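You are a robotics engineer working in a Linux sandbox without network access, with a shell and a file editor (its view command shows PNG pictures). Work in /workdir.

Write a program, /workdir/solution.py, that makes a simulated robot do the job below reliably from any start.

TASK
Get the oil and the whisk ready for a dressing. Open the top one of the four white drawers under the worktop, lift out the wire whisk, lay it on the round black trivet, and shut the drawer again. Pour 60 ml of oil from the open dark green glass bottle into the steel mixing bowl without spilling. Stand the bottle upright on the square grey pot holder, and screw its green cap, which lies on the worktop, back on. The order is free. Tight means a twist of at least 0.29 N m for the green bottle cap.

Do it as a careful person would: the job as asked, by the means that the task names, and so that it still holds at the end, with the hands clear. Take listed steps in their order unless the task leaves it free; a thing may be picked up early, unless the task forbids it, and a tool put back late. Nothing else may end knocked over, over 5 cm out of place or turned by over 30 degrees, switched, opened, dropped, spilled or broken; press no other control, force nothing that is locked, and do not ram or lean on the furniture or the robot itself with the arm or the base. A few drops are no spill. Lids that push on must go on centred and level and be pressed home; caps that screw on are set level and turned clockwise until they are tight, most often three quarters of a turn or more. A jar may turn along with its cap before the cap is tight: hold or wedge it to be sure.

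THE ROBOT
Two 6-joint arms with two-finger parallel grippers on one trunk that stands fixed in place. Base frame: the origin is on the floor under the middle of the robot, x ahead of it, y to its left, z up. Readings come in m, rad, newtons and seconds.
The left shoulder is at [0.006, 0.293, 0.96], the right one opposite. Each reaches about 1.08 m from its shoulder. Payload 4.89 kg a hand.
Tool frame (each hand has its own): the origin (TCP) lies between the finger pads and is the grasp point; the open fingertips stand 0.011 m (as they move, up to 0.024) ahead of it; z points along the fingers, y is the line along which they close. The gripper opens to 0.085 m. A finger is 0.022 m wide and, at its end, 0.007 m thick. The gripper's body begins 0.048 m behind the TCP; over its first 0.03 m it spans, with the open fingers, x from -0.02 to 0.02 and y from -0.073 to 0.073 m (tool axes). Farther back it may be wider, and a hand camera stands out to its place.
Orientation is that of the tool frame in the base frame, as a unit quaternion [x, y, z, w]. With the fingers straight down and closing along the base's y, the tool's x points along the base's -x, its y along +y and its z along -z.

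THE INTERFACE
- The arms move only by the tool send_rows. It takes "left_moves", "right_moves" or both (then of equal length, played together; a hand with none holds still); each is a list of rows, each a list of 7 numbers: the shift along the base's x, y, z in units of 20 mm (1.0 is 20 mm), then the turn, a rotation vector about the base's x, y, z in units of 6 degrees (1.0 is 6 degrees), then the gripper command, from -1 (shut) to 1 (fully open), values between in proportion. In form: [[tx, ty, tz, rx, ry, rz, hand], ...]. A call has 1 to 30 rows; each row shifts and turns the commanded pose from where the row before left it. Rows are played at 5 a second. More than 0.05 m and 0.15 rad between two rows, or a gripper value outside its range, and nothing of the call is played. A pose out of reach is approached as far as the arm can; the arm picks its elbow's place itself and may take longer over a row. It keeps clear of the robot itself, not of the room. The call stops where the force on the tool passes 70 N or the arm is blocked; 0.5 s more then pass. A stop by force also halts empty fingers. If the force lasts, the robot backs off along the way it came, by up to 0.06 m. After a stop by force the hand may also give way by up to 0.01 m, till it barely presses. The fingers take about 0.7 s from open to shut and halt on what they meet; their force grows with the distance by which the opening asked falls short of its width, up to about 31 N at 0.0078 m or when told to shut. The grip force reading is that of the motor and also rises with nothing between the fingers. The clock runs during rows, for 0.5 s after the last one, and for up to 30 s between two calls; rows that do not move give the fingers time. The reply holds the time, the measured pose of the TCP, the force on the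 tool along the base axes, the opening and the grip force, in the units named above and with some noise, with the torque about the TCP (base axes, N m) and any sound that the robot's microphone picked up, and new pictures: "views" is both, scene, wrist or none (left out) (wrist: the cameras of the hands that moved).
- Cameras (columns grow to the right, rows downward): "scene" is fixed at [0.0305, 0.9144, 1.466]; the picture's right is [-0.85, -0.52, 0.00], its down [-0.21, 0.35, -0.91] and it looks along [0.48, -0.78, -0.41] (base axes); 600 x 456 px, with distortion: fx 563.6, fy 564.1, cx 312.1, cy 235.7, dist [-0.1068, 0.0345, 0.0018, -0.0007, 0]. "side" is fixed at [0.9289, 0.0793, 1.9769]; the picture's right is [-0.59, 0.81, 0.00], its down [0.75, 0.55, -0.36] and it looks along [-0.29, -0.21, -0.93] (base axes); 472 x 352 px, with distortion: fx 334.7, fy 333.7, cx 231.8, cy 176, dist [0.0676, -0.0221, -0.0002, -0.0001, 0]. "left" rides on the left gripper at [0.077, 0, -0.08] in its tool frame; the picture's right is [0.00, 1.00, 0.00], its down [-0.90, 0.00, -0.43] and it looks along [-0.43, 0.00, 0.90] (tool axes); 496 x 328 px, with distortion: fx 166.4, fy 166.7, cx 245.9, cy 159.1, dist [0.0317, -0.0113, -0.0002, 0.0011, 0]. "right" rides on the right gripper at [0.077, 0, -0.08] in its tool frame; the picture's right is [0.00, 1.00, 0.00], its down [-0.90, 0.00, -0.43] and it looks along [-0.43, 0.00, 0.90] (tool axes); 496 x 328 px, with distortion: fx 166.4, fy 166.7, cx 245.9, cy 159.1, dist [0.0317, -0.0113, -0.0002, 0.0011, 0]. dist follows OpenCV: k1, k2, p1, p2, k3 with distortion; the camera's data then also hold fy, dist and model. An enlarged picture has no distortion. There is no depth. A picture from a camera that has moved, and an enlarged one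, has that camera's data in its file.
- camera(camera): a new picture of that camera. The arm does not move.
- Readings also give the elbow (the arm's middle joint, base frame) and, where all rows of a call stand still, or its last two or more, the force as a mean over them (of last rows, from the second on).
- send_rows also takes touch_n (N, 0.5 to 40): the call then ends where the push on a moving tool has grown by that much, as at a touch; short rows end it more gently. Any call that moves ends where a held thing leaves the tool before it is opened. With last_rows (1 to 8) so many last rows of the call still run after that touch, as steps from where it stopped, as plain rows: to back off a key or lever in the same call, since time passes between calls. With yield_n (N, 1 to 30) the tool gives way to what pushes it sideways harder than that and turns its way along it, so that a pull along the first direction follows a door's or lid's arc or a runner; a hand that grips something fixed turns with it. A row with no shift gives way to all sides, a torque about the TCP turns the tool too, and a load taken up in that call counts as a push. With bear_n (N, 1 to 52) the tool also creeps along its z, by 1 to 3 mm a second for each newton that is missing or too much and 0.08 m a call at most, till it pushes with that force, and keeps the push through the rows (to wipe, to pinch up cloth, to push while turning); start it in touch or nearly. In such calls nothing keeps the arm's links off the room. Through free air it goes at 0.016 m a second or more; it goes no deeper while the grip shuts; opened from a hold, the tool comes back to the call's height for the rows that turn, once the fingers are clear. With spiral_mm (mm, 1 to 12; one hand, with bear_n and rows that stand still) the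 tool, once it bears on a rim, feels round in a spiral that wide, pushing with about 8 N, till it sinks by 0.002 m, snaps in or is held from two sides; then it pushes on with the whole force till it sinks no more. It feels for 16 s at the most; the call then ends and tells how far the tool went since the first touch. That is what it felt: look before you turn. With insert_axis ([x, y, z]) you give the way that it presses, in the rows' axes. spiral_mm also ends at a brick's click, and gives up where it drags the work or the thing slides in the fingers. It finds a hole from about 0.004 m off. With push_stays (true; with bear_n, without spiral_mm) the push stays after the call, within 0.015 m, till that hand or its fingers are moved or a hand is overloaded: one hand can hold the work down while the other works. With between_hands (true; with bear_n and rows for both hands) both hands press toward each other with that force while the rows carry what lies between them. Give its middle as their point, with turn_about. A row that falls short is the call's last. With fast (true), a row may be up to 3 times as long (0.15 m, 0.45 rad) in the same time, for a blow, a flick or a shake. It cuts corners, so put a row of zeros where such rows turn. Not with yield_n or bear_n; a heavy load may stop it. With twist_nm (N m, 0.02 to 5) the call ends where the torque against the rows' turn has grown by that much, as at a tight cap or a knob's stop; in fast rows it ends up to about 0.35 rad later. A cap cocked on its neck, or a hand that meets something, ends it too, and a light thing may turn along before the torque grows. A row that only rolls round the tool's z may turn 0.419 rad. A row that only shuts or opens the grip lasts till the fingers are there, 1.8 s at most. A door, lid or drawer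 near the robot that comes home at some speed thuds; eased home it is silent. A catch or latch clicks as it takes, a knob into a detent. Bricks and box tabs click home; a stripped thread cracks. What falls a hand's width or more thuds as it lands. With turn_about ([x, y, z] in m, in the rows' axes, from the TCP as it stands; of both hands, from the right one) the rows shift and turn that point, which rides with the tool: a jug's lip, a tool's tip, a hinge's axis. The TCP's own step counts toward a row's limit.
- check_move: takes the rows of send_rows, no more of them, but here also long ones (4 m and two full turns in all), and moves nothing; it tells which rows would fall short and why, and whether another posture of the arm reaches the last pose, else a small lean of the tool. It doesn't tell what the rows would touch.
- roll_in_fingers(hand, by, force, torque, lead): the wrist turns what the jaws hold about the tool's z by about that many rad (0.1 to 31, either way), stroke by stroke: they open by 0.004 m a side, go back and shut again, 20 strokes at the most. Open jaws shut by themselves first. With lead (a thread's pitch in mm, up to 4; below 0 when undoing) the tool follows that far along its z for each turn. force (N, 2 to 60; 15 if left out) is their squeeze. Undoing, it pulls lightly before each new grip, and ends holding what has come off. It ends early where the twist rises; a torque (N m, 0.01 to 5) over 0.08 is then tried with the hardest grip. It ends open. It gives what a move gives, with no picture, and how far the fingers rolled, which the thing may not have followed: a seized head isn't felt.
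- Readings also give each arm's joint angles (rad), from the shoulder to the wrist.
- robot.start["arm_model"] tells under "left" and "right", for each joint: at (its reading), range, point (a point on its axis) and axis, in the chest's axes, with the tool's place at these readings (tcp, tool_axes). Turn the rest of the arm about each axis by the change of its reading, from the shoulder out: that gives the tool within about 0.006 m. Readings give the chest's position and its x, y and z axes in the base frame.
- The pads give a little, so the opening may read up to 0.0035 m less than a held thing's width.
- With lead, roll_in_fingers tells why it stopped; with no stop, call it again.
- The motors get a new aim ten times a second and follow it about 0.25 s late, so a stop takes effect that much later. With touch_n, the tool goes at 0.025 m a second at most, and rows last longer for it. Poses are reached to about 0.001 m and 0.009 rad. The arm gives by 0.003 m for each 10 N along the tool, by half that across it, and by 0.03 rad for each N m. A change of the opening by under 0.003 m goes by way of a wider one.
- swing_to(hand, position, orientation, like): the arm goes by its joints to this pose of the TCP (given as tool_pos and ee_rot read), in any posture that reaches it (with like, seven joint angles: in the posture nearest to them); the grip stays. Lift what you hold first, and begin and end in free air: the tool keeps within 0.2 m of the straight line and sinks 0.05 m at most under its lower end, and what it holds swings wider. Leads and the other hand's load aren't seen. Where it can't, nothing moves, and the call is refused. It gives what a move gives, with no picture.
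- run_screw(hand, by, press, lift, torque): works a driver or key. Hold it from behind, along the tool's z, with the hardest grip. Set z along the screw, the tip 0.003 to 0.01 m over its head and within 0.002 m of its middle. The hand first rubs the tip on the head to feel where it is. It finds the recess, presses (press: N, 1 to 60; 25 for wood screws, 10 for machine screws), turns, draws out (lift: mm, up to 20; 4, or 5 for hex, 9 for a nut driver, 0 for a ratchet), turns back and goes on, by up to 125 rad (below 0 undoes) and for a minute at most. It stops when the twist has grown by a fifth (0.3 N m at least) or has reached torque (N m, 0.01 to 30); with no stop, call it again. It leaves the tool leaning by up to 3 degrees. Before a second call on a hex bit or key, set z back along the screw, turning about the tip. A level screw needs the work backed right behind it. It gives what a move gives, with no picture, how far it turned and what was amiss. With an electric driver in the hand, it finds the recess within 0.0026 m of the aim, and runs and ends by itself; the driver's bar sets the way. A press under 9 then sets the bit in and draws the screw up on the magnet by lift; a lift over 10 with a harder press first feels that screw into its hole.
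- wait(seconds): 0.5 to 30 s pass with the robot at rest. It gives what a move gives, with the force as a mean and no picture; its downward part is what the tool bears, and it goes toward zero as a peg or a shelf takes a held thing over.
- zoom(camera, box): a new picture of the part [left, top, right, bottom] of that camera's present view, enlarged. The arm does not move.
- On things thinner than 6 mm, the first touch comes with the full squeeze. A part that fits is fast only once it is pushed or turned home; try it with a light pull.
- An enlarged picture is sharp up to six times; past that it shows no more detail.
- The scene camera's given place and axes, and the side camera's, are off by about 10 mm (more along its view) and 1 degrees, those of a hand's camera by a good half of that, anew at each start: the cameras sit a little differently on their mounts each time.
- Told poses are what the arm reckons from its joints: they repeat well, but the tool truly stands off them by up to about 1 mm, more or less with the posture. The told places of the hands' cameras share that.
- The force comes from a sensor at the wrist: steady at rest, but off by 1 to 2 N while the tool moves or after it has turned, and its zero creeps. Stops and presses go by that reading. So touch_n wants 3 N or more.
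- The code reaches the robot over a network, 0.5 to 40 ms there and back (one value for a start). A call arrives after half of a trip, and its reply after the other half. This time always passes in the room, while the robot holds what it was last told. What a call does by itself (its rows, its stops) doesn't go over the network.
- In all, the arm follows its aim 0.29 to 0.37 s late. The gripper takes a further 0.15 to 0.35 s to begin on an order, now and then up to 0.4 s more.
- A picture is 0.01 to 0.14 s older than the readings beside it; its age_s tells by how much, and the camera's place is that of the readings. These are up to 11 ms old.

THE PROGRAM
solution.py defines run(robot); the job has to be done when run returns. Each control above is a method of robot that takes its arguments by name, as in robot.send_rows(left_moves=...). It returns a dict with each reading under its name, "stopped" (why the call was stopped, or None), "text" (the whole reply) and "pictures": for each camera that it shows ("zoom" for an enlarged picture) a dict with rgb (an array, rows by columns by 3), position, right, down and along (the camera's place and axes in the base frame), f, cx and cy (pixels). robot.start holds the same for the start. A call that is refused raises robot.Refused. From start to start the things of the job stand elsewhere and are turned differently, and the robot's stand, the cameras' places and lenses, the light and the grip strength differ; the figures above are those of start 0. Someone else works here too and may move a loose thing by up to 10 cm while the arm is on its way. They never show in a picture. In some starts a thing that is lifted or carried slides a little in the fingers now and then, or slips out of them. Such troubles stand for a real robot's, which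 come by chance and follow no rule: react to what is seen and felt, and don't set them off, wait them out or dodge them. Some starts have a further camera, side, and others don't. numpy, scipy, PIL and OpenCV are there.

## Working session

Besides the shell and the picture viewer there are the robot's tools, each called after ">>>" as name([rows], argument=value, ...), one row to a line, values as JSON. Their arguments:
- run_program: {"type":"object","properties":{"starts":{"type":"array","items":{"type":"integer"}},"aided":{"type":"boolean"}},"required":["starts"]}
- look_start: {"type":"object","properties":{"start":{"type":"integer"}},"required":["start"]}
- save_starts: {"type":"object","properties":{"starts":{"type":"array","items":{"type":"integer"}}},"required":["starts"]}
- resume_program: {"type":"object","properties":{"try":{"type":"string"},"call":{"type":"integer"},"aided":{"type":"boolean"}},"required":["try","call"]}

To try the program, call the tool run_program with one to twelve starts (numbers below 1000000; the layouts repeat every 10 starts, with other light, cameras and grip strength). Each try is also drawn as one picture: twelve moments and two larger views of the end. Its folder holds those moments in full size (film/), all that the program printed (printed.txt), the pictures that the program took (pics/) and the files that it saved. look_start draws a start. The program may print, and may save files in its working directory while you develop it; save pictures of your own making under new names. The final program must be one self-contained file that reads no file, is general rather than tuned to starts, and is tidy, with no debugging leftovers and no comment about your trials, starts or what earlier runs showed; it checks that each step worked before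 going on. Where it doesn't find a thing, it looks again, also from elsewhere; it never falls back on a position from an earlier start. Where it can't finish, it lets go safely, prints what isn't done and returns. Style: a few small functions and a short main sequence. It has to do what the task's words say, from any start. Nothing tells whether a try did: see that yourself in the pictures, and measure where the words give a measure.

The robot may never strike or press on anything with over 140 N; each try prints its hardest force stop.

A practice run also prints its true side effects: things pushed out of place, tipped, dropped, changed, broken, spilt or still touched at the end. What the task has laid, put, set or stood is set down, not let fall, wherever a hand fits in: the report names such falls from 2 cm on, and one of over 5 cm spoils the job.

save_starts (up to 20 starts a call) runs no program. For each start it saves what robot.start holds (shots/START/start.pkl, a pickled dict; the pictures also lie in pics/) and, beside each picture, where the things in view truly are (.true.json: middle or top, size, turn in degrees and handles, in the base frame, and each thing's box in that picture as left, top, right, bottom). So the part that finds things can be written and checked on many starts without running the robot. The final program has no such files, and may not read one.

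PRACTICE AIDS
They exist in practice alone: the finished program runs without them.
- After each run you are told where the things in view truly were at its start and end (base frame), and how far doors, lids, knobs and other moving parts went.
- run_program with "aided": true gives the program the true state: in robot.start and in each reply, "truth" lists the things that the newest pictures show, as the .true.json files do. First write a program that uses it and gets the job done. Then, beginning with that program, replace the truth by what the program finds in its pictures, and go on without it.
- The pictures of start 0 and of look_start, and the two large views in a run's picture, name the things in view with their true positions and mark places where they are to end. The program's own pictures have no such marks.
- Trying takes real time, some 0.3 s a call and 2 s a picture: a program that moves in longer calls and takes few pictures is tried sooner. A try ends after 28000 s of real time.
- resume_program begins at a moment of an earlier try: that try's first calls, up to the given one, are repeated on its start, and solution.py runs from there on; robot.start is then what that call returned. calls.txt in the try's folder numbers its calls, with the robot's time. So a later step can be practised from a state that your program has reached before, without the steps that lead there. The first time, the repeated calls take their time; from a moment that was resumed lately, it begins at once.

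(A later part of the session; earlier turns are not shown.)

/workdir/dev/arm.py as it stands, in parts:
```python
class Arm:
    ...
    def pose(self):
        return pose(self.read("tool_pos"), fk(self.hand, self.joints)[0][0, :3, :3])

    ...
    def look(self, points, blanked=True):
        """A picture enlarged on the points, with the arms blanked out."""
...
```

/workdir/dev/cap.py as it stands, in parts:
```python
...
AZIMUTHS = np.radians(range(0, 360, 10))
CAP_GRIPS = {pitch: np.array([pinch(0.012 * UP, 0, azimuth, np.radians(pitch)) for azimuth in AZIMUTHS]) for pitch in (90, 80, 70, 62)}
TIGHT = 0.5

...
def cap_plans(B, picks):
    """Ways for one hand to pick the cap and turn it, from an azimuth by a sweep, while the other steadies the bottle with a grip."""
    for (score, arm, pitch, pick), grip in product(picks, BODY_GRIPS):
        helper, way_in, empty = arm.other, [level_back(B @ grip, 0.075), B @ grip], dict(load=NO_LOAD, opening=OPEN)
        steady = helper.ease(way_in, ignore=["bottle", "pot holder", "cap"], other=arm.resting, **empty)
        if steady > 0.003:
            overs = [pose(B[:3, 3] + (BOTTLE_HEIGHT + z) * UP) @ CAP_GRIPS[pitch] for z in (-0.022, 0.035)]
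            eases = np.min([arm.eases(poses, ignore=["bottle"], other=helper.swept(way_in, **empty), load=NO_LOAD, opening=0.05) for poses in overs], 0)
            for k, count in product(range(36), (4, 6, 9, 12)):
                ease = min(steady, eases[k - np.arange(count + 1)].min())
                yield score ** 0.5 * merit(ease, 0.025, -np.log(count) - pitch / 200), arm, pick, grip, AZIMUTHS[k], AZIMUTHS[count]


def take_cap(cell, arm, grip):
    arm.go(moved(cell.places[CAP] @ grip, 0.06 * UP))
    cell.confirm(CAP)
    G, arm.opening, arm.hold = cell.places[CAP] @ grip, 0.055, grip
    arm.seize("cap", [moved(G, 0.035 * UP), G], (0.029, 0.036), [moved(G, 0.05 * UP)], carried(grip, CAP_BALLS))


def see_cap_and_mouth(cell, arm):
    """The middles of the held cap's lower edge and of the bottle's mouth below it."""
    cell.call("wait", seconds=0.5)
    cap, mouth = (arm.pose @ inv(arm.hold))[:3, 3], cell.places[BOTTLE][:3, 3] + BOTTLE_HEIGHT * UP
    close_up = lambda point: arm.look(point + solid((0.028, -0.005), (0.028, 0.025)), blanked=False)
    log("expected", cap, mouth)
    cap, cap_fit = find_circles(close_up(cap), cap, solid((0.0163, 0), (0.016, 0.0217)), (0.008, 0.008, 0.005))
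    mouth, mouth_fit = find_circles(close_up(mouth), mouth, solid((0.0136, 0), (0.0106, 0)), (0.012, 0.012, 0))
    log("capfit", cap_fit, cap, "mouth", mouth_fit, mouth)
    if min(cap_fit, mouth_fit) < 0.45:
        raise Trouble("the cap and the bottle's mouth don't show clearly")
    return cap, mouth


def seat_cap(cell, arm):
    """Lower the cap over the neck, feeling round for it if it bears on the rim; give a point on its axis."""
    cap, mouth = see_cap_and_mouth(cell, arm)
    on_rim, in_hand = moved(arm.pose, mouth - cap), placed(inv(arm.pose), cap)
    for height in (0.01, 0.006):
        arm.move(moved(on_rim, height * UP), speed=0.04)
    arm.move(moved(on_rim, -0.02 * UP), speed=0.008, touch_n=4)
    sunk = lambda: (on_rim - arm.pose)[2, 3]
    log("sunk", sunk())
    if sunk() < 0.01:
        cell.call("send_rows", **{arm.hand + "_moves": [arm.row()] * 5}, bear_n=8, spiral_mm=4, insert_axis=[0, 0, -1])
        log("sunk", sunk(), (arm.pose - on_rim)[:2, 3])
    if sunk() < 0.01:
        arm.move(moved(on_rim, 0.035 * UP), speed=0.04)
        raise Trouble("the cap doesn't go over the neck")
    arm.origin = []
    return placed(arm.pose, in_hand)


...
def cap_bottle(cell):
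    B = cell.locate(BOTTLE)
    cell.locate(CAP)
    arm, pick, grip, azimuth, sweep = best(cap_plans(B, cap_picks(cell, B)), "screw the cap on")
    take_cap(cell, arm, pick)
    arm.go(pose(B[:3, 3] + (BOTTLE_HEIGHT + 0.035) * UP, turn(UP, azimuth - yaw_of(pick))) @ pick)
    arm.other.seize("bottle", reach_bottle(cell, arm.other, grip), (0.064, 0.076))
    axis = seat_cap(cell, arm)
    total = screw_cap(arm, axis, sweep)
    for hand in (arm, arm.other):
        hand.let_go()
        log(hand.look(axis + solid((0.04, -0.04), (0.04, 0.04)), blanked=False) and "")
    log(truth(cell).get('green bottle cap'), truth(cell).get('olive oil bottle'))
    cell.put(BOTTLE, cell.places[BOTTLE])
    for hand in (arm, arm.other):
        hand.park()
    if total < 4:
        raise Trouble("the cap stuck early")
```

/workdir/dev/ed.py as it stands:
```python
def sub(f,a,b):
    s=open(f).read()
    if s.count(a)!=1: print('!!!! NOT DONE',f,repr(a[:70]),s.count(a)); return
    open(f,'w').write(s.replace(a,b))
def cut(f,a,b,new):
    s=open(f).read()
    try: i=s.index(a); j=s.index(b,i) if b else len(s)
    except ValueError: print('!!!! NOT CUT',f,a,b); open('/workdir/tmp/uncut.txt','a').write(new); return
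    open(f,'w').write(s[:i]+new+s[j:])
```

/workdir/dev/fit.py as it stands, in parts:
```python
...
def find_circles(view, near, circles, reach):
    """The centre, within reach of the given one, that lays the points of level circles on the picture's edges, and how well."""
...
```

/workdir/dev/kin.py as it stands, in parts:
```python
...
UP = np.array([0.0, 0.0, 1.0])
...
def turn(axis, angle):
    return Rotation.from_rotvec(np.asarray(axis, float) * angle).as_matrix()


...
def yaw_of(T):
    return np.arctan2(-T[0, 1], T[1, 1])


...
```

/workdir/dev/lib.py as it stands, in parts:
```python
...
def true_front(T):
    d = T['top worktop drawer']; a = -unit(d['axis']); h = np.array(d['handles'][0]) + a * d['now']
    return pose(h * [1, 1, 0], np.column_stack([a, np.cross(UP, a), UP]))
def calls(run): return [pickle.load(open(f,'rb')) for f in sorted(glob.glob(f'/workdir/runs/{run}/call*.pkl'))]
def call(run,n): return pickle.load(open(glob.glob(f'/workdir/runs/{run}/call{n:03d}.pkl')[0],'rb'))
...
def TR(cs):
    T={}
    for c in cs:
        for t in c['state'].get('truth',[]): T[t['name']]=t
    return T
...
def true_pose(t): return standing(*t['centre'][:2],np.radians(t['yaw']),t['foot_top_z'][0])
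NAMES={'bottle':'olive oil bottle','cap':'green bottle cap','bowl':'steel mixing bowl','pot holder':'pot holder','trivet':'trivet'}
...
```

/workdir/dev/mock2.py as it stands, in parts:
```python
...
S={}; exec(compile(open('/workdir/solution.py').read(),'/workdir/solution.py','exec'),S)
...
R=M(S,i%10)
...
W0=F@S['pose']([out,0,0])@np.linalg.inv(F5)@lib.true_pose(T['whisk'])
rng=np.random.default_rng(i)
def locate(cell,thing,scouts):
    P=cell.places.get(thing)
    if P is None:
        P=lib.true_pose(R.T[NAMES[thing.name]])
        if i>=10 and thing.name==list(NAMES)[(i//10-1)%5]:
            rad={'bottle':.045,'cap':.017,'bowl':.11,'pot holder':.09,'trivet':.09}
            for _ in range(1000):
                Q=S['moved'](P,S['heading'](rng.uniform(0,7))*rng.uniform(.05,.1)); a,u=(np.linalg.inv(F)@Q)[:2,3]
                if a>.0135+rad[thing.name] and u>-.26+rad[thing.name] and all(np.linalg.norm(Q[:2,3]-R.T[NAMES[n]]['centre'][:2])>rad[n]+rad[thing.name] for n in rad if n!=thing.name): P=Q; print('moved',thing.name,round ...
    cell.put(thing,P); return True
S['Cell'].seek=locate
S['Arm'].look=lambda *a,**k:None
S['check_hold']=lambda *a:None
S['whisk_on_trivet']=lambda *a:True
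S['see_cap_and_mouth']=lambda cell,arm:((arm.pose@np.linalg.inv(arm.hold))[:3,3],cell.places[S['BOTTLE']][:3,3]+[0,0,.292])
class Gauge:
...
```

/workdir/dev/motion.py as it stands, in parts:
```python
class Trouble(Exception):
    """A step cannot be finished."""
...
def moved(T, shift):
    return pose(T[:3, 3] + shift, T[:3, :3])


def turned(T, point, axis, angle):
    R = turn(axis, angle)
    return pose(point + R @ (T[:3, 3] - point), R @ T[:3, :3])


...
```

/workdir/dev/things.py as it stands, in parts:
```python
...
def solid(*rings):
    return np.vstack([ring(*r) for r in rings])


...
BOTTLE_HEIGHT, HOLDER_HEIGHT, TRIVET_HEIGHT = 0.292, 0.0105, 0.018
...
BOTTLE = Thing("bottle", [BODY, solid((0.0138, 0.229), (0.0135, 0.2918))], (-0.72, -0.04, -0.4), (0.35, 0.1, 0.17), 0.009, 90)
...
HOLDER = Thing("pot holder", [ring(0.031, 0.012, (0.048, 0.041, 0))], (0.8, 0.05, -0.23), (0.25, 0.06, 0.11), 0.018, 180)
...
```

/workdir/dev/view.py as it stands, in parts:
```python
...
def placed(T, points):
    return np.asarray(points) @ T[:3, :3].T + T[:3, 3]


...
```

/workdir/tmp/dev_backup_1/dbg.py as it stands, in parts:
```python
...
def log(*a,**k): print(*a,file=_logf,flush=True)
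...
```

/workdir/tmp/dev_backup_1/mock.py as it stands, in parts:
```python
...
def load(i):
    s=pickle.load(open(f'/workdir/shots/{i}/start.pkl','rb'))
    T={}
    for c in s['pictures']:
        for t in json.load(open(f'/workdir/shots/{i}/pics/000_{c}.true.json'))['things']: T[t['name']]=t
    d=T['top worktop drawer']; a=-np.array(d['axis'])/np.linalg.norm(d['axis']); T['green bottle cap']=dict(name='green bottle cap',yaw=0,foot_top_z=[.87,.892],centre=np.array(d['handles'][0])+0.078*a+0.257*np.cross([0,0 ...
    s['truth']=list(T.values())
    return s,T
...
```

```bash
cd /workdir/dev; python3 - <<'EOF'
from ed import *
sub('cap.py','for pitch in (90, 80, 70, 62)}','for pitch in (90, 80, 70, 62, 56, 50)}')
sub('cap.py','TIGHT = 0.5','CAP_RIMS, MOUTH_RIMS = solid((0.01645, 0), (0.01615, 0.0219)), solid((0.0136, 0), (0.0106, 0))\nTIGHT = 0.5')
cut('cap.py','def see_cap_and_mouth','    for height in (0.01, 0.006)','''def see_cap_and_mouth(cell, arm):
    """The middle of the held cap's lower edge, its lean between the fingers, and the middle of the bottle's mouth below it."""
    cell.call("wait", seconds=0.5)
    cap, mouth = (arm.pose @ inv(arm.hold))[:3, 3], cell.places[BOTTLE][:3, 3] + BOTTLE_HEIGHT * UP
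    log("expected", cap, mouth)
    cap_view, mouth_view = (arm.look(point + solid((0.028, -0.005), (0.028, 0.025)), blanked=False) for point in (cap, mouth))
    cap, _ = find_circles(cap_view, cap, CAP_RIMS, (0.008, 0.008, 0.007))
    leaning = ((*find_circles(cap_view, cap, CAP_RIMS @ turn(arm.pose[:3, 1], -lean), [0.003] * 3), lean) for lean in np.radians(range(-16, 17, 4)))
    cap, cap_fit, lean = max(leaning, key=itemgetter(1))
    mouth, mouth_fit = find_circles(mouth_view, mouth, MOUTH_RIMS, (0.014, 0.014, 0))
    log("capfit", cap_fit, cap, "mouth", mouth_fit, mouth, round(np.degrees(lean)))
    if min(cap_fit, mouth_fit) < 0.45:
        raise Trouble("the cap and the bottle's mouth don't show clearly")
    return cap, lean, mouth


def seat_cap(cell, arm):
    """Lower the cap level over the neck, feeling round for it if it bears on the rim; give a point on its axis."""
    cap, lean, mouth = see_cap_and_mouth(cell, arm)
    on_rim, in_hand = moved(turned(arm.pose, cap, arm.pose[:3, 1], -lean), mouth - cap), placed(inv(arm.pose), cap)
''')
sub('cap.py','spiral_mm=4','spiral_mm=5')
sub('cap.py','''    take_cap(cell, arm, pick)
''','''    log("plan pitch", round(np.degrees(np.arcsin(-pick[2, 2]))), "off", round(1000 * norm((B - cell.places[HOLDER])[:2, 3])))
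    take_cap(cell, arm, pick)
''')
EOF
sed -n 38,72p cap.py; ./mk; time ./mocks 0 9; ./plans $(seq 0 9)
```

```text
    arm.seize("cap", [moved(G, 0.035 * UP), G], (0.029, 0.036), [moved(G, 0.05 * UP)], carried(grip, CAP_BALLS))


def see_cap_and_mouth(cell, arm):
    """The middle of the held cap's lower edge, its lean between the fingers, and the middle of the bottle's mouth below it."""
    cell.call("wait", seconds=0.5)
    cap, mouth = (arm.pose @ inv(arm.hold))[:3, 3], cell.places[BOTTLE][:3, 3] + BOTTLE_HEIGHT * UP
    log("expected", cap, mouth)
    cap_view, mouth_view = (arm.look(point + solid((0.028, -0.005), (0.028, 0.025)), blanked=False) for point in (cap, mouth))
    cap, _ = find_circles(cap_view, cap, CAP_RIMS, (0.008, 0.008, 0.007))
    leaning = ((*find_circles(cap_view, cap, CAP_RIMS @ turn(arm.pose[:3, 1], -lean), [0.003] * 3), lean) for lean in np.radians(range(-16, 17, 4)))
    cap, cap_fit, lean = max(leaning, key=itemgetter(1))
    mouth, mouth_fit = find_circles(mouth_view, mouth, MOUTH_RIMS, (0.014, 0.014, 0))
    log("capfit", cap_fit, cap, "mouth", mouth_fit, mouth, round(np.degrees(lean)))
    if min(cap_fit, mouth_fit) < 0.45:
        raise Trouble("the cap and the bottle's mouth don't show clearly")
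    return cap, lean, mouth


def seat_cap(cell, arm):
    """Lower the cap level over the neck, feeling round for it if it bears on the rim; give a point on its axis."""
    cap, lean, mouth = see_cap_and_mouth(cell, arm)
    on_rim, in_hand = moved(turned(arm.pose, cap, arm.pose[:3, 1], -lean), mouth - cap), placed(inv(arm.pose), cap)
    for height in (0.01, 0.006):
        arm.move(moved(on_rim, height * UP), speed=0.04)
    arm.move(moved(on_rim, -0.02 * UP), speed=0.008, touch_n=4)
    sunk = lambda: (on_rim - arm.pose)[2, 3]
    log("sunk", sunk())
    if sunk() < 0.01:
        cell.call("send_rows", **{arm.hand + "_moves": [arm.row()] * 5}, bear_n=8, spiral_mm=5, insert_axis=[0, 0, -1])
        log("sunk", sunk(), (arm.pose - on_rim)[:2, 3])
    if sunk() < 0.01:
        arm.move(moved(on_rim, 0.035 * UP), speed=0.04)
        raise Trouble("the cap doesn't go over the neck")
    arm.origin = []
    "cap screwed tight": seen and attempt(cell, cap_bottle)}|  File "/workdir/solution.py", line 1437, in attempt|    step(cell)|  File "/workdir/solution.py", line 1382, in cap_bottle|    axis = seat_cap(cell, arm)|  File "/workdir/solution.py", line 1339, in seat_cap|    cap, lean, mouth = see_cap_and_mouth(cell, arm)|ValueError: not enough values to unpack (expected 3, got 2)|
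    "cap screwed tight": seen and attempt(cell, cap_bottle)}|  File "/workdir/solution.py", line 1437, in attempt|    step(cell)|  File "/workdir/solution.py", line 1382, in cap_bottle|    axis = seat_cap(cell, arm)|  File "/workdir/solution.py", line 1339, in seat_cap|    cap, lean, mouth = see_cap_and_mouth(cell, arm)|ValueError: not enough values to unpack (expected 3, got 2)|
    "cap screwed tight": seen and attempt(cell, cap_bottle)}|  File "/workdir/solution.py", line 1437, in attempt|    step(cell)|  File "/workdir/solution.py", line 1382, in cap_bottle|    axis = seat_cap(cell, arm)|  File "/workdir/solution.py", line 1339, in seat_cap|    cap, lean, mouth = see_cap_and_mouth(cell, arm)|ValueError: not enough values to unpack (expected 3, got 2)|
    "cap screwed tight": seen and attempt(cell, cap_bottle)}|  File "/workdir/solution.py", line 1437, in attempt|    step(cell)|  File "/workdir/solution.py", line 1382, in cap_bottle|    axis = seat_cap(cell, arm)|  File "/workdir/solution.py", line 1339, in seat_cap|    cap, lean, mouth = see_cap_and_mouth(cell, arm)|ValueError: not enough values to unpack (expected 3, got 2)|
    "cap screwed tight": seen and attempt(cell, cap_bottle)}|  File "/workdir/solution.py", line 1437, in attempt|    step(cell)|  File "/workdir/solution.py", line 1382, in cap_bottle|    axis = seat_cap(cell, arm)|  File "/workdir/solution.py", line 1339, in seat_cap|    cap, lean, mouth = see_cap_and_mouth(cell, arm)|ValueError: not enough values to unpack (expected 3, got 2)|
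    "cap screwed tight": seen and attempt(cell, cap_bottle)}|  File "/workdir/solution.py", line 1437, in attempt|    step(cell)|  File "/workdir/solution.py", line 1382, in cap_bottle|    axis = seat_cap(cell, arm)|  File "/workdir/solution.py", line 1339, in seat_cap|    cap, lean, mouth = see_cap_and_mouth(cell, arm)|ValueError: not enough values to unpack (expected 3, got 2)|
    "cap screwed tight": seen and attempt(cell, cap_bottle)}|  File "/workdir/solution.py", line 1437, in attempt|    step(cell)|  File "/workdir/solution.py", line 1382, in cap_bottle|    axis = seat_cap(cell, arm)|  File "/workdir/solution.py", line 1339, in seat_cap|    cap, lean, mouth = see_cap_and_mouth(cell, arm)|ValueError: not enough values to unpack (expected 3, got 2)|
    "cap screwed tight": seen and attempt(cell, cap_bottle)}|  File "/workdir/solution.py", line 1437, in attempt|    step(cell)|  File "/workdir/solution.py", line 1382, in cap_bottle|    axis = seat_cap(cell, arm)|  File "/workdir/solution.py", line 1339, in seat_cap|    cap, lean, mouth = see_cap_and_mouth(cell, arm)|ValueError: not enough values to unpack (expected 3, got 2)|
    "cap screwed tight": seen and attempt(cell, cap_bottle)}|  File "/workdir/solution.py", line 1437, in attempt|    step(cell)|  File "/workdir/solution.py", line 1382, in cap_bottle|    axis = seat_cap(cell, arm)|  File "/workdir/solution.py", line 1339, in seat_cap|    cap, lean, mouth = see_cap_and_mouth(cell, arm)|ValueError: not enough values to unpack (expected 3, got 2)|
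    "cap screwed tight": seen and attempt(cell, cap_bottle)}|  File "/workdir/solution.py", line 1437, in attempt|    step(cell)|  File "/workdir/solution.py", line 1382, in cap_bottle|    axis = seat_cap(cell, arm)|  File "/workdir/solution.py", line 1339, in seat_cap|    cap, lean, mouth = see_cap_and_mouth(cell, arm)|ValueError: not enough values to unpack (expected 3, got 2)|
0: move drawer 0.004 left 0.036|take whisk 0.016 right 0.044|lay whisk 0.012 |move drawer 0.004 left 0.036|take bottle 0.037 right|watch 0.62 45|stand bottle 0.001 |screw cap on 0.040 right 1.221 2.094|pitch 50 off 0|
1: move drawer 0.010 right 0.036|take whisk 0.015 left 0.044|lay whisk 0.005 |move drawer 0.010 right 0.036|take bottle 0.035 left|watch 0.73 51|stand bottle 0.001 |screw cap on 0.048 left 0.698 2.094|pitch 70 off 0|
2: move drawer 0.004 left 0.036|move drawer 0.001 left 0.06|take whisk 0.015 right 0.044|lay whisk 0.009 |move drawer 0.001 left 0.06|move drawer 0.008 left 0.036|take bottle 0.037 left|watch 0.53 51|stand bottle 0.001 |screw cap on 0.047 right 1.396 2.094|pitch 62 off 0|
3: move drawer 0.010 right 0.036|take whisk 0.015 right 0.044|lay whisk 0.007 |move drawer 0.010 right 0.036|take bottle 0.004 left|watch 0.53 51|stand bottle 0.001 |screw cap on 0.049 left 0.523 2.094|pitch 80 off 0|
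4: move drawer 0.006 right 0.036|take whisk 0.016 left 0.044|lay whisk 0.010 |move drawer 0.006 right 0.036|take bottle 0.037 left|watch 0.63 51|stand bottle 0.001 |screw cap on 0.049 left 0.0 2.094|pitch 90 off 0|
5: move drawer 0.006 right 0.036|take whisk 0.015 right 0.044|lay whisk 0.006 |move drawer 0.006 right 0.036|take bottle 0.027 left|watch 0.53 56|stand bottle 0.001 |screw cap on 0.049 left 0.523 2.094|pitch 80 off 0|
6: move drawer 0.010 right 0.036|take whisk 0.015 right 0.044|lay whisk 0.006 |move drawer 0.010 right 0.036|take bottle 0.027 left|watch 0.63 48|stand bottle 0.001 |screw cap on 0.047 left 0.698 2.094|pitch 62 off 0|
7: move drawer 0.009 right 0.036|take whisk 0.010 left 0.044|lay whisk 0.003 |move drawer 0.009 right 0.036|take bottle 0.022 left|watch 0.63 51|stand bottle 0.001 |screw cap on 0.045 left 0.698 2.094|pitch 56 off 0|
8: move drawer 0.004 right 0.036|take whisk 0.006 left 0.044|lay whisk 0.009 |move drawer 0.004 right 0.036|take bottle 0.011 right|watch 0.53 51|stand bottle 0.001 |screw cap on 0.044 right 1.221 2.094|pitch 56 off 0|
9: move drawer 0.008 left 0.036|take whisk 0.016 left 0.044|lay whisk 0.011 |move drawer 0.008 left 0.036|take bottle 0.028 left|watch 0.82 45|stand bottle 0.001 |screw cap on 0.049 left 0.0 2.094|pitch 90 off 0|
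real	1m1.876s
user	1m58.386s
sys	0m0.713s
```

```bash
cd /workdir/dev; python3 - <<'EOF'
from ed import *
sub('cap.py','-np.log(count) - pitch / 200','100 / pitch - 0.5 * np.log(count)')
sub('mock2.py',"[:3,3],cell.places[S['BOTTLE']]","[:3,3],0,cell.places[S['BOTTLE']]")
EOF
cat > t.py <<'EOF'
from lib import *
for i in range(10):
    s,T=load(i); F=true_front(T); T5=TR(calls(f'005_start{10+i}')); out=T5['top worktop drawer']['now']
    W=pose([out,0,0])@inv(true_front(T5))@true_pose(T5['whisk'])
    f=lambda P:'%5.2f %5.2f %4.0f'%(*P[:2,3],np.degrees(yaw_of(P)))
    print(i,'robot',f(inv(F)),*[n[:3]+' '+f(inv(F)@true_pose(T[NAMES[n]]))[:16 if n in('bottle',) else 11] for n in ('bottle','bowl','pot holder','trivet')],'whisk',f(W),sep='|')
EOF
python3 t.py
```

```text
0|robot|-0.57 -0.35   45|bot  0.06  0.33 -167|bow  0.40  0.18|pot  0.11  0.12|tri  0.16 -0.16|whisk| 0.26  0.09 -132
1|robot|-0.57  0.55  -45|bot  0.22  0.37   51|bow  0.34  0.18|pot  0.08  0.10|tri  0.12 -0.12|whisk| 0.24 -0.02  -53
2|robot|-0.67  0.25   -0|bot  0.21  0.45   70|bow  0.35  0.20|pot  0.13  0.12|tri  0.13 -0.09|whisk| 0.39 -0.02 -178
3|robot|-0.52  0.55  -45|bot  0.05  0.44  -98|bow  0.45  0.14|pot  0.08  0.11|tri  0.10 -0.14|whisk| 0.32  0.04  112
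4|robot|-0.57  0.45  -45|bot  0.18  0.49  -17|bow  0.41  0.20|pot  0.13  0.12|tri  0.10 -0.12|whisk| 0.35  0.09   12
5|robot|-0.52  0.50  -45|bot  0.09  0.42  -29|bow  0.39  0.17|pot  0.09  0.06|tri  0.12 -0.17|whisk| 0.34  0.12   23
6|robot|-0.52  0.55  -45|bot  0.12  0.50  -44|bow  0.48  0.17|pot  0.10  0.06|tri  0.12 -0.19|whisk| 0.21  0.04 -167
7|robot|-0.62  0.50  -45|bot  0.17  0.27  126|bow  0.35  0.20|pot  0.11  0.04|tri  0.10 -0.18|whisk| 0.28  0.10 -157
8|robot|-0.47 -0.35   45|bot  0.18  0.35  115|bow  0.38  0.16|pot  0.13  0.12|tri  0.10 -0.11|whisk| 0.11 -0.01  -95
9|robot|-0.62  0.30  -45|bot  0.21  0.45 -155|bow  0.49  0.18|pot  0.12  0.13|tri  0.10 -0.19|whisk| 0.31  0.04  111
```

```bash
cd /workdir/dev; python3 - <<'EOF'
from ed import *
sub('mock2.py',"rng=np.random.default_rng(i)\n","""rng=np.random.default_rng(i)
if i>=1000:
    rad={'bottle':.05,'cap':.02,'bowl':.11,'pot holder':.1,'trivet':.095}
    box={'bottle':(.05,.23,.26,.52),'cap':(.078,.078,.257,.257),'bowl':(.33,.5,.12,.21),'pot holder':(.08,.14,.03,.14),'trivet':(.1,.17,-.2,-.08)}
    while True:
        X={n:np.array([rng.uniform(*b[:2]),rng.uniform(*b[2:])]) for n,b in box.items()}
        if all(np.linalg.norm(X[a]-X[b])>rad[a]+rad[b] for a in X for b in X if a<b): break
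    for n in X: R.T[NAMES[n]]=dict(centre=S['placed'](F,[*X[n],0]),yaw=rng.uniform(0,360) if n=='bottle' else R.T[NAMES[n]]['yaw'],foot_top_z=[.87])
    while True:
        W=S['standing'](rng.uniform(.1,.4),rng.uniform(-.13,.13),rng.uniform(0,7),W0[2,3]); p=S['placed'](W,S['WHISK_BALLS'][:,:3]); r=S['WHISK_BALLS'][:,3]
        if (p[:,0]-r).min()>.065 and (p[:,0]+r).max()<.54 and (np.abs(p[:,1])+r).max()<.205: break
    W0=F@W; S['log']('plan layout',*[n[:3]+str(X[n].round(2)) for n in X],W[:2,3].round(2),round(np.degrees(S['yaw_of'](W))))
""")
sub('mock2.py',"if i>=10 and thing.name==","if (10<=i<1000 or i>=2000) and thing.name==")
EOF
./mk; cp ../solution.py ../tmp/sol_a.py; (./mocks 1000 1099 > ../tmp/mocks1000.txt 2>&1 &)
```

```text
(no output)
```

>>> run_program(starts=[70,71,72,73,74,75,76,77,78,79])

```text
start 70: the program ran to its end; ended at 340 s after 265 calls; force stops 0; side effects: none; picture: runs/015_start70/film.png
truly, at the start (base frame, m): top worktop drawer middle [0.828, -0.329, 0.746], slid to 0.0 (shut 0.0, open 0.475); trivet middle [0.66, -0.381, 0.879], turned -46.0 degrees; olive oil bottle middle [0.932, 0.04, 1.016], turned 148.0 degrees; steel mixing bowl middle [1.065, -0.307, 0.922], turned -49.0 degrees; pot holder middle [0.814, -0.15, 0.876], turned -142.0 degrees
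truly, at the end (base frame, m): top worktop drawer middle [0.828, -0.329, 0.746], slid to -0.0 (shut 0.0, open 0.475); whisk middle [0.643, -0.382, 0.913], turned 179.0 degrees; trivet middle [0.66, -0.381, 0.879], turned -46.0 degrees; olive oil bottle middle [0.807, -0.133, 1.026], turned 87.0 degrees; steel mixing bowl middle [1.065, -0.307, 0.922], turned -49.0 degrees; pot holder middle [0.814, -0.151, 0.876], turned -142.0 degrees
truly, parts that move: top worktop drawer slides from 0 (shut) to 475 (open) mm: 0 at the start, 0 to 420.9 on the way, -0 at the end; second worktop drawer slides from 0 (shut) to 475 (open) mm: 0 at the start, 0 to 0 on the way, 0 at the end; third worktop drawer slides from 0 (shut) to 475 (open) mm: 0 at the start, 0 to 0 on the way, 0 at the end; oven temperature dial turns from 0 (shut) to 280 (open) degrees: 0 at the start, 0 to 0 on the way, 0 at the end; oven timer dial turns from 0 (shut) to 300 (open) degrees: 0 at the start, 0 to 0 on the way, 0 at the end
Done.

start 71: the program ran to its end; ended at 443 s after 314 calls; force stops 0; side effects: none; picture: runs/015_start71/film.png
truly, at the start (base frame, m): top worktop drawer middle [0.965, 0.192, 0.746], slid to 0.0 (shut 0.0, open 0.475); trivet middle [0.96, 0.024, 0.879], turned 140.0 degrees; olive oil bottle middle [0.679, 0.435, 1.016], turned 96.0 degrees; steel mixing bowl middle [0.901, 0.386, 0.922], turned 136.0 degrees; pot holder middle [0.777, 0.151, 0.876], turned -44.0 degrees
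truly, at the end (base frame, m): top worktop drawer middle [0.965, 0.192, 0.746], slid to -0.0 (shut 0.0, open 0.475); whisk middle [0.972, 0.016, 0.913], turned -20.0 degrees; trivet middle [0.96, 0.024, 0.879], turned 140.0 degrees; olive oil bottle middle [0.682, 0.441, 1.016], turned 114.0 degrees; steel mixing bowl middle [0.901, 0.386, 0.922], turned 136.0 degrees; pot holder middle [0.777, 0.151, 0.876], turned -44.0 degrees; green bottle cap middle [0.682, 0.441, 1.154], turned 37.0 degrees
truly, parts that move: top worktop drawer slides from 0 (shut) to 475 (open) mm: 0 at the start, 0 to 457.6 on the way, -0 at the end; second worktop drawer slides from 0 (shut) to 475 (open) mm: 0 at the start, 0 to 0 on the way, 0 at the end; oven temperature dial turns from 0 (shut) to 280 (open) degrees: 0 at the start, 0 to 0 on the way, 0 at the end; third worktop drawer slides from 0 (shut) to 475 (open) mm: 0 at the start, 0 to 0 on the way, 0 at the end; oven timer dial turns from 0 (shut) to 300 (open) degrees: 0 at the start, 0 to 0 on the way, 0 at the end; kitchen scale tare button slides from 0 (shut) to 2 (open) mm: -0 at the start, -0 to -0 on the way, -0 at the end
pour_oil: the left hand missed the bottle
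pour_oil: the left hand missed the bottle
pour_oil: the left hand missed the bottle
pour_oil: the left hand missed the bottle
pour_oil: the left hand missed the bottle
stand_bottle: the left hand missed the bottle
stand_bottle: the left hand missed the bottle
stand_bottle: the left hand missed the bottle
stand_bottle: the left hand missed the bottle
stand_bottle: the left hand missed the bottle
Not done: 60 ml of oil in the bowl, bottle on the pot holder

start 72: the program ran to its end; ended at 402 s after 276 calls; force stops 0; side effects: none; picture: runs/015_start72/film.png
truly, at the start (base frame, m): top worktop drawer middle [0.918, -0.247, 0.746], slid to 0.0 (shut 0.0, open 0.475); trivet middle [0.799, -0.339, 0.879], turned 3.0 degrees; olive oil bottle middle [0.881, 0.206, 1.016], turned 70.0 degrees; steel mixing bowl middle [1.02, -0.05, 0.922], turned -90.0 degrees; pot holder middle [0.8, -0.13, 0.876], turned -90.0 degrees
truly, at the end (base frame, m): top worktop drawer middle [0.918, -0.247, 0.746], slid to 0.0 (shut 0.0, open 0.475); whisk middle [0.813, -0.33, 0.913], turned 39.0 degrees; trivet middle [0.799, -0.339, 0.879], turned 3.0 degrees; olive oil bottle middle [0.782, -0.129, 1.026], turned -2.0 degrees; steel mixing bowl middle [1.02, -0.05, 0.922], turned -90.0 degrees; pot holder middle [0.801, -0.131, 0.876], turned -90.0 degrees; green bottle cap middle [0.78, -0.127, 1.165], turned 67.0 degrees
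truly, parts that move: top worktop drawer slides from 0 (shut) to 475 (open) mm: 0 at the start, 0 to 463.5 on the way, 0 at the end; second worktop drawer slides from 0 (shut) to 475 (open) mm: 0 at the start, 0 to 0 on the way, 0 at the end; oven temperature dial turns from 0 (shut) to 280 (open) degrees: 0 at the start, 0 to 0 on the way, 0 at the end; third worktop drawer slides from 0 (shut) to 475 (open) mm: 0 at the start, 0 to 0 on the way, 0 at the end; oven timer dial turns from 0 (shut) to 300 (open) degrees: 0 at the start, 0 to 0 on the way, 0 at the end; kitchen scale tare button slides from 0 (shut) to 2 (open) mm: -0 at the start, -0 to -0 on the way, -0 at the end
open_drawer: the left arm fell short: out of reach
open_drawer: the left arm finds no clear way
Done.

start 73: the program ran to its end; ended at 400 s after 323 calls; force stops 0; side effects: none; picture: runs/015_start73/film.png
truly, at the start (base frame, m): top worktop drawer middle [0.93, 0.157, 0.746], slid to 0.0 (shut 0.0, open 0.475); trivet middle [0.927, -0.041, 0.879], turned 50.0 degrees; olive oil bottle middle [0.478, 0.333, 1.016], turned -53.0 degrees; steel mixing bowl middle [0.969, 0.401, 0.922], turned -46.0 degrees; pot holder middle [0.734, 0.12, 0.876], turned 45.0 degrees
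truly, at the end (base frame, m): top worktop drawer middle [0.93, 0.157, 0.746], slid to -0.0 (shut 0.0, open 0.475); whisk middle [0.948, -0.041, 0.913], turned -1.0 degrees; trivet middle [0.927, -0.041, 0.879], turned 50.0 degrees; olive oil bottle middle [0.736, 0.098, 1.026], turned -91.0 degrees; steel mixing bowl middle [0.969, 0.401, 0.922], turned -46.0 degrees; pot holder middle [0.734, 0.12, 0.876], turned 45.0 degrees; green bottle cap middle [0.735, 0.095, 1.164], turned 2.0 degrees
truly, parts that move: top worktop drawer slides from 0 (shut) to 475 (open) mm: 0 at the start, 0 to 460.8 on the way, -0 at the end; second worktop drawer slides from 0 (shut) to 475 (open) mm: 0 at the start, 0 to 0 on the way, 0 at the end; oven temperature dial turns from 0 (shut) to 280 (open) degrees: 0 at the start, 0 to 0 on the way, 0 at the end; third worktop drawer slides from 0 (shut) to 475 (open) mm: 0 at the start, 0 to 0 on the way, 0 at the end; oven timer dial turns from 0 (shut) to 300 (open) degrees: 0 at the start, 0 to 0 on the way, 0 at the end
Done.

start 74: the program ran to its end; ended at 347 s after 266 calls; force stops 0; side effects: none; picture: runs/015_start74/film.png
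truly, at the start (base frame, m): top worktop drawer middle [0.895, 0.262, 0.746], slid to 0.0 (shut 0.0, open 0.475); trivet middle [0.874, 0.078, 0.879], turned -46.0 degrees; olive oil bottle middle [0.503, 0.556, 1.016], turned 28.0 degrees; steel mixing bowl middle [0.87, 0.52, 0.922], turned 45.0 degrees; pot holder middle [0.728, 0.261, 0.876], turned -45.0 degrees
truly, at the end (base frame, m): top worktop drawer middle [0.895, 0.262, 0.746], slid to 0.0 (shut 0.0, open 0.475); whisk middle [0.884, 0.075, 0.913], turned -21.0 degrees; trivet middle [0.874, 0.078, 0.879], turned -46.0 degrees; olive oil bottle middle [0.717, 0.249, 1.026], turned -2.0 degrees; steel mixing bowl middle [0.87, 0.52, 0.922], turned 45.0 degrees; pot holder middle [0.73, 0.262, 0.876], turned -45.0 degrees; green bottle cap middle [0.714, 0.249, 1.165], turned 41.0 degrees
truly, parts that move: top worktop drawer slides from 0 (shut) to 475 (open) mm: 0 at the start, 0 to 458.2 on the way, 0 at the end; second worktop drawer slides from 0 (shut) to 475 (open) mm: 0 at the start, 0 to 0 on the way, 0 at the end; oven temperature dial turns from 0 (shut) to 280 (open) degrees: 0 at the start, 0 to 0 on the way, 0 at the end; third worktop drawer slides from 0 (shut) to 475 (open) mm: 0 at the start, 0 to 0 on the way, 0 at the end; oven timer dial turns from 0 (shut) to 300 (open) degrees: 0 at the start, 0 to 0 on the way, 0 at the end; kitchen scale tare button slides from 0 (shut) to 2 (open) mm: -0 at the start, -0 to -0 on the way, -0 at the end
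Done.

start 75: the program ran to its end; ended at 352 s after 263 calls; force stops 0; side effects: none; picture: runs/015_start75/film.png
truly, at the start (base frame, m): top worktop drawer middle [0.895, 0.192, 0.746], slid to 0.0 (shut 0.0, open 0.475); trivet middle [0.928, -0.02, 0.879], turned -50.0 degrees; olive oil bottle middle [0.488, 0.374, 1.016], turned 16.0 degrees; steel mixing bowl middle [0.876, 0.413, 0.922], turned -25.0 degrees; pot holder middle [0.741, 0.129, 0.876], turned 159.0 degrees; green bottle cap middle [0.594, 0.255, 0.881], turned -45.0 degrees
truly, at the end (base frame, m): top worktop drawer middle [0.895, 0.192, 0.746], slid to -0.0 (shut 0.0, open 0.475); whisk middle [0.946, -0.014, 0.913], turned 19.0 degrees; trivet middle [0.928, -0.02, 0.879], turned -50.0 degrees; olive oil bottle middle [0.747, 0.136, 1.026], turned 9.0 degrees; steel mixing bowl middle [0.876, 0.413, 0.922], turned -25.0 degrees; pot holder middle [0.74, 0.129, 0.876], turned 159.0 degrees; green bottle cap middle [0.75, 0.137, 1.165], turned 54.0 degrees
truly, parts that move: top worktop drawer slides from 0 (shut) to 475 (open) mm: 0 at the start, 0 to 461.3 on the way, -0 at the end; second worktop drawer slides from 0 (shut) to 475 (open) mm: 0 at the start, 0 to 0 on the way, 0 at the end; oven temperature dial turns from 0 (shut) to 280 (open) degrees: 0 at the start, 0 to 0 on the way, 0 at the end; third worktop drawer slides from 0 (shut) to 475 (open) mm: 0 at the start, 0 to 0 on the way, 0 at the end; oven timer dial turns from 0 (shut) to 300 (open) degrees: 0 at the start, 0 to 0 on the way, 0 at the end
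Done.

start 76: the program ran to its end; ended at 393 s after 291 calls; force stops 0; side effects: none; picture: runs/015_start76/film.png
truly, at the start (base frame, m): top worktop drawer middle [0.93, 0.157, 0.746], slid to 0.0 (shut 0.0, open 0.475); trivet middle [0.972, -0.064, 0.879], turned -49.0 degrees; olive oil bottle middle [0.491, 0.42, 1.016], turned 1.0 degrees; steel mixing bowl middle [0.974, 0.442, 0.922], turned -126.0 degrees; pot holder middle [0.789, 0.093, 0.876], turned 125.0 degrees; green bottle cap middle [0.629, 0.219, 0.881], turned -45.0 degrees
truly, at the end (base frame, m): top worktop drawer middle [0.93, 0.157, 0.746], slid to 0.0 (shut 0.0, open 0.475); whisk middle [0.989, -0.057, 0.913], turned 20.0 degrees; trivet middle [0.972, -0.064, 0.879], turned -49.0 degrees; olive oil bottle middle [0.8, 0.075, 1.026], turned 0.0 degrees; steel mixing bowl middle [0.974, 0.442, 0.922], turned -126.0 degrees; pot holder middle [0.788, 0.094, 0.876], turned 125.0 degrees
truly, parts that move: top worktop drawer slides from 0 (shut) to 475 (open) mm: 0 at the start, 0 to 459.1 on the way, 0 at the end; second worktop drawer slides from 0 (shut) to 475 (open) mm: 0 at the start, 0 to 0 on the way, 0 at the end; oven temperature dial turns from 0 (shut) to 280 (open) degrees: 0 at the start, 0 to 0 on the way, 0 at the end; third worktop drawer slides from 0 (shut) to 475 (open) mm: 0 at the start, 0 to 0 on the way, 0 at the end; oven timer dial turns from 0 (shut) to 300 (open) degrees: 0 at the start, 0 to 0 on the way, 0 at the end; kitchen scale tare button slides from 0 (shut) to 2 (open) mm: -0 at the start, -0 to -0 on the way, -0 at the end
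move_whisk: the whisk slipped out of the right hand
Done.

start 77: the program ran to its end; ended at 330 s after 256 calls; force stops 0; side effects: none; picture: runs/015_start77/film.png
truly, at the start (base frame, m): top worktop drawer middle [0.965, 0.263, 0.746], slid to 0.0 (shut 0.0, open 0.475); trivet middle [0.989, 0.03, 0.879], turned -130.0 degrees; olive oil bottle middle [0.725, 0.399, 1.016], turned 171.0 degrees; steel mixing bowl middle [0.898, 0.474, 0.922], turned -45.0 degrees; pot holder middle [0.842, 0.195, 0.876], turned -23.0 degrees
truly, at the end (base frame, m): top worktop drawer middle [0.965, 0.263, 0.746], slid to -0.0 (shut 0.0, open 0.475); whisk middle [0.999, 0.097, 0.913], turned -170.0 degrees; trivet middle [1.016, 0.1, 0.879], turned -123.0 degrees; olive oil bottle middle [0.835, 0.179, 1.026], turned 110.0 degrees; steel mixing bowl middle [0.898, 0.474, 0.922], turned -45.0 degrees; pot holder middle [0.843, 0.195, 0.876], turned -23.0 degrees
truly, parts that move: top worktop drawer slides from 0 (shut) to 475 (open) mm: 0 at the start, 0 to 458.8 on the way, -0 at the end; second worktop drawer slides from 0 (shut) to 475 (open) mm: 0 at the start, 0 to 0 on the way, 0 at the end; oven temperature dial turns from 0 (shut) to 280 (open) degrees: 0 at the start, 0 to 0 on the way, 0 at the end; third worktop drawer slides from 0 (shut) to 475 (open) mm: 0 at the start, 0 to 0 on the way, 0 at the end; oven timer dial turns from 0 (shut) to 300 (open) degrees: 0 at the start, 0 to 0 on the way, 0 at the end; kitchen scale tare button slides from 0 (shut) to 2 (open) mm: -0 at the start, -0 to -0 on the way, -0 at the end
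Done.

start 78: the program ran to its end; ended at 375 s after 292 calls; force stops 0; side effects: none; picture: runs/015_start78/film.png
truly, at the start (base frame, m): top worktop drawer middle [0.758, -0.258, 0.746], slid to 0.0 (shut 0.0, open 0.475); trivet middle [0.579, -0.231, 0.879], turned 162.0 degrees; olive oil bottle middle [0.957, 0.04, 1.016], turned 70.0 degrees; steel mixing bowl middle [0.969, -0.24, 0.922], turned 122.0 degrees; pot holder middle [0.756, -0.092, 0.876], turned -135.0 degrees
truly, at the end (base frame, m): top worktop drawer middle [0.758, -0.258, 0.746], slid to 0.0 (shut 0.0, open 0.475); whisk middle [0.569, -0.276, 0.913], turned 11.0 degrees; trivet middle [0.557, -0.279, 0.879], turned 162.0 degrees; olive oil bottle middle [0.746, -0.074, 1.026], turned -1.0 degrees; steel mixing bowl middle [0.969, -0.24, 0.922], turned 122.0 degrees; pot holder middle [0.757, -0.093, 0.876], turned -135.0 degrees; green bottle cap middle [0.746, -0.071, 1.165], turned -2.0 degrees
truly, parts that move: top worktop drawer slides from 0 (shut) to 475 (open) mm: 0 at the start, 0 to 337.5 on the way, 0 at the end; second worktop drawer slides from 0 (shut) to 475 (open) mm: 0 at the start, 0 to 0 on the way, 0 at the end; oven temperature dial turns from 0 (shut) to 280 (open) degrees: 0 at the start, 0 to 0 on the way, 0 at the end; third worktop drawer slides from 0 (shut) to 475 (open) mm: 0 at the start, 0 to 0 on the way, 0 at the end; oven timer dial turns from 0 (shut) to 300 (open) degrees: 0 at the start, 0 to 0 on the way, 0 at the end; kitchen scale tare button slides from 0 (shut) to 2 (open) mm: -0 at the start, -0 to -0 on the way, -0 at the end
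Done.

start 79: the program ran to its end; ended at 358 s after 262 calls; force stops 0; side effects: none; picture: runs/015_start79/film.png
truly, at the start (base frame, m): top worktop drawer middle [0.824, 0.404, 0.746], slid to 0.0 (shut 0.0, open 0.475); trivet middle [0.853, 0.168, 0.879], turned 60.0 degrees; olive oil bottle middle [0.479, 0.695, 1.016], turned -111.0 degrees; steel mixing bowl middle [0.868, 0.701, 0.922], turned -141.0 degrees; pot holder middle [0.641, 0.409, 0.876], turned -43.0 degrees
truly, at the end (base frame, m): top worktop drawer middle [0.824, 0.404, 0.746], slid to 0.0 (shut 0.0, open 0.475); whisk middle [0.845, 0.181, 0.913], turned 109.0 degrees; trivet middle [0.853, 0.168, 0.879], turned 60.0 degrees; olive oil bottle middle [0.624, 0.39, 1.026], turned 176.0 degrees; steel mixing bowl middle [0.868, 0.701, 0.922], turned -141.0 degrees; pot holder middle [0.643, 0.409, 0.876], turned -43.0 degrees; green bottle cap middle [0.621, 0.39, 1.165], turned 49.0 degrees
truly, parts that move: top worktop drawer slides from 0 (shut) to 475 (open) mm: 0 at the start, 0 to 432 on the way, 0 at the end; second worktop drawer slides from 0 (shut) to 475 (open) mm: 0 at the start, 0 to 0 on the way, 0 at the end; oven temperature dial turns from 0 (shut) to 280 (open) degrees: 0 at the start, 0 to 0 on the way, 0 at the end; third worktop drawer slides from 0 (shut) to 475 (open) mm: 0 at the start, 0 to 0 on the way, 0 at the end; oven timer dial turns from 0 (shut) to 300 (open) degrees: 0 at the start, 0 to 0 on the way, 0 at the end; kitchen scale tare button slides from 0 (shut) to 2 (open) mm: -0 at the start, -0 to -0 on the way, -0 at the end; dial turns from 0 (shut) to 355 (open) degrees: 0 at the start, 0 to 0 on the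 way, 0 at the end
Done.
```

```bash
cd /workdir/dev; L=../runs/015_start71/log.txt; grep -E "^mount" $L; awk '/===== pour_oil/{n++} n>=1&&n<=2' $L | grep -v "zoom\|camera" | cut -c1-200; echo; awk '/===== open_drawer/{n++} /===== move_whisk/{n=0} n>=1' ../runs/015_start72/log.txt | grep -v "zoom\|camera" | cut -c1-330
```

```text
mount 0.9418604651162791 (array([-0.0104, -0.0014,  0.0114]), array([0.0074, 0.0024, 0.012 ]))
mount 1.0 (array([ 0.0003, -0.0028, -0.0068]), array([-0.0089, -0.001 ,  0.0004]))
===== pour_oil
bowl 2 0.68 0.6 [ 0.9028  0.3831 -0.1306] 0.35
bottle 2 0.6 0.59 [0.6794 0.4344 0.3088] 0.36
bottle 2 0.6 0.6 [0.6795 0.4357 0.3835] 0.36
plan take the bottle 0.0296 ['left']
#83 117.6 send l 14 [0.6093, 0.5784, 0.9954] [1.6, 0.6, 2.9] [0.24, 0.31, -0.17] 0.0851 
bottle 2 0.55 0.76 [0.6791 0.4358 1.618 ] 0.34
#86 120.1 send l 6 [0.6412, 0.5107, 0.9944] [1.9, 0.5, 2.6] [0.23, 0.35, -0.2] 0.0851 
bottle 2 0.55 0.76 [0.6792 0.4358 1.6108] 0.31
#89 124.8 send l 17 [0.6754, 0.4434, 0.9952] [0.3, 0.2, -0.1] [-0.04, 0.03, -0.06] 0.0851 
#90 126.7 send l 1 [0.6755, 0.4436, 0.9954] [0.0, 0.2, 0.0] [-0.05, 0.02, -0.12] 0.0768 
TROUBLE the left hand missed the bottle
#91 128.0 send l 1 [0.6755, 0.4436, 0.9953] [0.3, -0.3, 0.4] [0.04, 0.06, -0.04] 0.0851 
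#92 129.6 send l 5 [0.6422, 0.5105, 0.9955] [-0.4, -0.8, -0.2] [0.04, -0.03, 0.06] 0.0851 
#93 133.7 send l 16 [0.4199, 0.3001, 1.3596] [-1.0, -1.5, -1.8] [0.24, -0.31, 0.05] 0.0851 
#94 134.7 send r 2 [0.4199, -0.3001, 1.3598] [3.7, 1.6, 3.8] [-0.47, 0.61, 0.32] 0.0847 
===== pour_oil
bowl 2 0.67 0.62 [ 0.9027  0.3834 -0.129 ] 0.35
bottle 2 0.6 0.58 [0.6795 0.4377 0.467 ] 0.36
bottle 2 0.61 0.6 [0.6791 0.4345 0.3041] 0.36
plan take the bottle 0.0296 ['left']
#101 140.0 send l 14 [0.6087, 0.5765, 0.9952] [-0.5, -0.6, 0.1] [0.04, -0.03, 0.07] 0.0851 
bottle 2 0.55 0.75 [0.6787 0.4365 0.072 ] 0.34
#104 142.5 send l 6 [0.6421, 0.5122, 0.9948] [0.0, -0.1, -0.1] [-0.01, 0.0, 0.01] 0.0851 
bottle 2 0.55 0.74 [0.6788 0.4361 1.6216] 0.32
#107 147.1 send l 17 [0.6744, 0.4441, 0.9952] [-0.5, -0.3, 0.2] [0.02, -0.03, 0.05] 0.0851 
#108 149.2 send l 1 [0.6745, 0.4443, 0.9955] [0.4, -0.7, 3.1] [0.02, 0.01, 0.02] 0.0764 
TROUBLE the left hand missed the bottle
#109 150.5 send l 1 [0.6744, 0.4443, 0.9945] [0.1, 0.0, 0.8] [0.08, 0.06, -0.02] 0.0851 
#110 152.1 send l 5 [0.6414, 0.5116, 0.9949] [-0.3, -0.1, 0.4] [0.06, 0.0, 0.0] 0.0851 
#111 156.2 send l 16 [0.4194, 0.2995, 1.3601] [-0.9, -1.1, -1.7] [0.2, -0.32, 0.03] 0.0851 
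#112 157.3 send r 2 [0.4199, -0.3, 1.3608] [3.4, 1.0, 2.7] [-0.31, 0.54, 0.35] 0.0847 

===== open_drawer
plan move the drawer 0.0044 ['left', 0.036]
#38 22.3 send l 25 [0.6378, -0.2372, 0.7904] [-3.4, 0.2, 0.1] [-0.03, -0.39, 0.21] 0.0364 
#39 24.9 send l 10 [0.6689, -0.2467, 0.7656] [-0.2, -0.2, 0.0] [0.0, -0.03, 0.05] 0.0364 
#40 26.3 send l 1 [0.6682, -0.2468, 0.7651] [-2.5, -0.4, 0.1] [-0.01, 0.0, 0.13] 0.0116 
#41 32.1 send l 26 [0.33, -0.2471, 0.7663] [4.6, -0.4, -2.5] [0.1, -0.04, 0.03] 0.0116 
#42 33.8 send l 1 [0.3301, -0.2471, 0.7664] [0.3, -0.5, 0.3] [0.06, 0.05, 0.02] 0.0364 
#43 35.0 send l 4 [0.3168, -0.2423, 0.7821] [0.5, -0.4, 0.0] [0.04, 0.03, 0.02] 0.0364  left hand out of reach, approached as far as the arm can: row 3 (row 3: the arm would meet the other arm; short by 0.013 m and 0.0 rad)
TROUBLE the left arm fell short: out of reach
#44 36.9 send l 30 [0.3168, -0.2423, 0.782] [0.3, -0.5, 0.2] [0.06, 0.03, 0.03] 0.0364  left hand out of reach, approached as far as the arm can: row 1 (row 1: the arm would meet the other arm; short by 0.024 m and 0.052 rad)
#45 37.9 send r 2 [0.4193, -0.3003, 1.3597] [1.3, -0.3, 1.0] [-0.11, 0.23, 0.02] 0.0852 
===== open_drawer
plan move the drawer 0.0015 ['left', 0.06]
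TROUBLE the left arm finds no clear way
#46 60.0 send l 22 [0.4199, 0.3007, 1.3601] [4.1, -1.1, -0.9] [0.13, 0.54, -0.1] 0.0604 
#47 61.2 send l 1 [0.42, 0.3004, 1.3602] [3.4, -1.3, -0.9] [0.16, 0.45, -0.08] 0.0852 
#48 62.3 send r 2 [0.4201, -0.2995, 1.3607] [0.3, -0.2, 0.6] [-0.12, 0.09, -0.03] 0.0852 
===== open_drawer
plan move the drawer 0.0015 ['left', 0.06]
#49 68.0 send l 17 [0.377, -0.1479, 0.8631] [7.0, -0.8, -0.2] [0.15, 1.18, -0.16] 0.0604 
#50 70.6 send l 10 [0.3773, -0.1479, 0.823] [-0.1, -0.3, 0.2] [0.03, -0.02, 0.02] 0.0604 
#51 72.2 send l 1 [0.3789, -0.1477, 0.8232] [3.0, 0.0, 0.8] [0.02, -0.08, 0.04] 0.018 
#52 74.8 send l 10 [0.2569, -0.1479, 0.823] [4.5, 0.9, 1.7] [-0.12, -0.19, 0.24] 0.018 
#53 76.7 send l 1 [0.2562, -0.1478, 0.8231] [-0.1, -0.2, 0.3] [0.03, -0.03, -0.01] 0.0604 
#54 78.1 send l 4 [0.2547, -0.1477, 0.8623] [-0.3, -0.3, -0.2] [0.04, -0.04, -0.01] 0.0604 
#55 82.2 send l 17 [0.42, 0.3, 1.3604] [-2.4, -0.5, -0.9] [0.0, -0.4, 0.25] 0.0604 
#56 83.4 send l 1 [0.42, 0.2999, 1.3604] [-2.9, -0.7, -1.0] [0.0, -0.46, 0.29] 0.0852 
```

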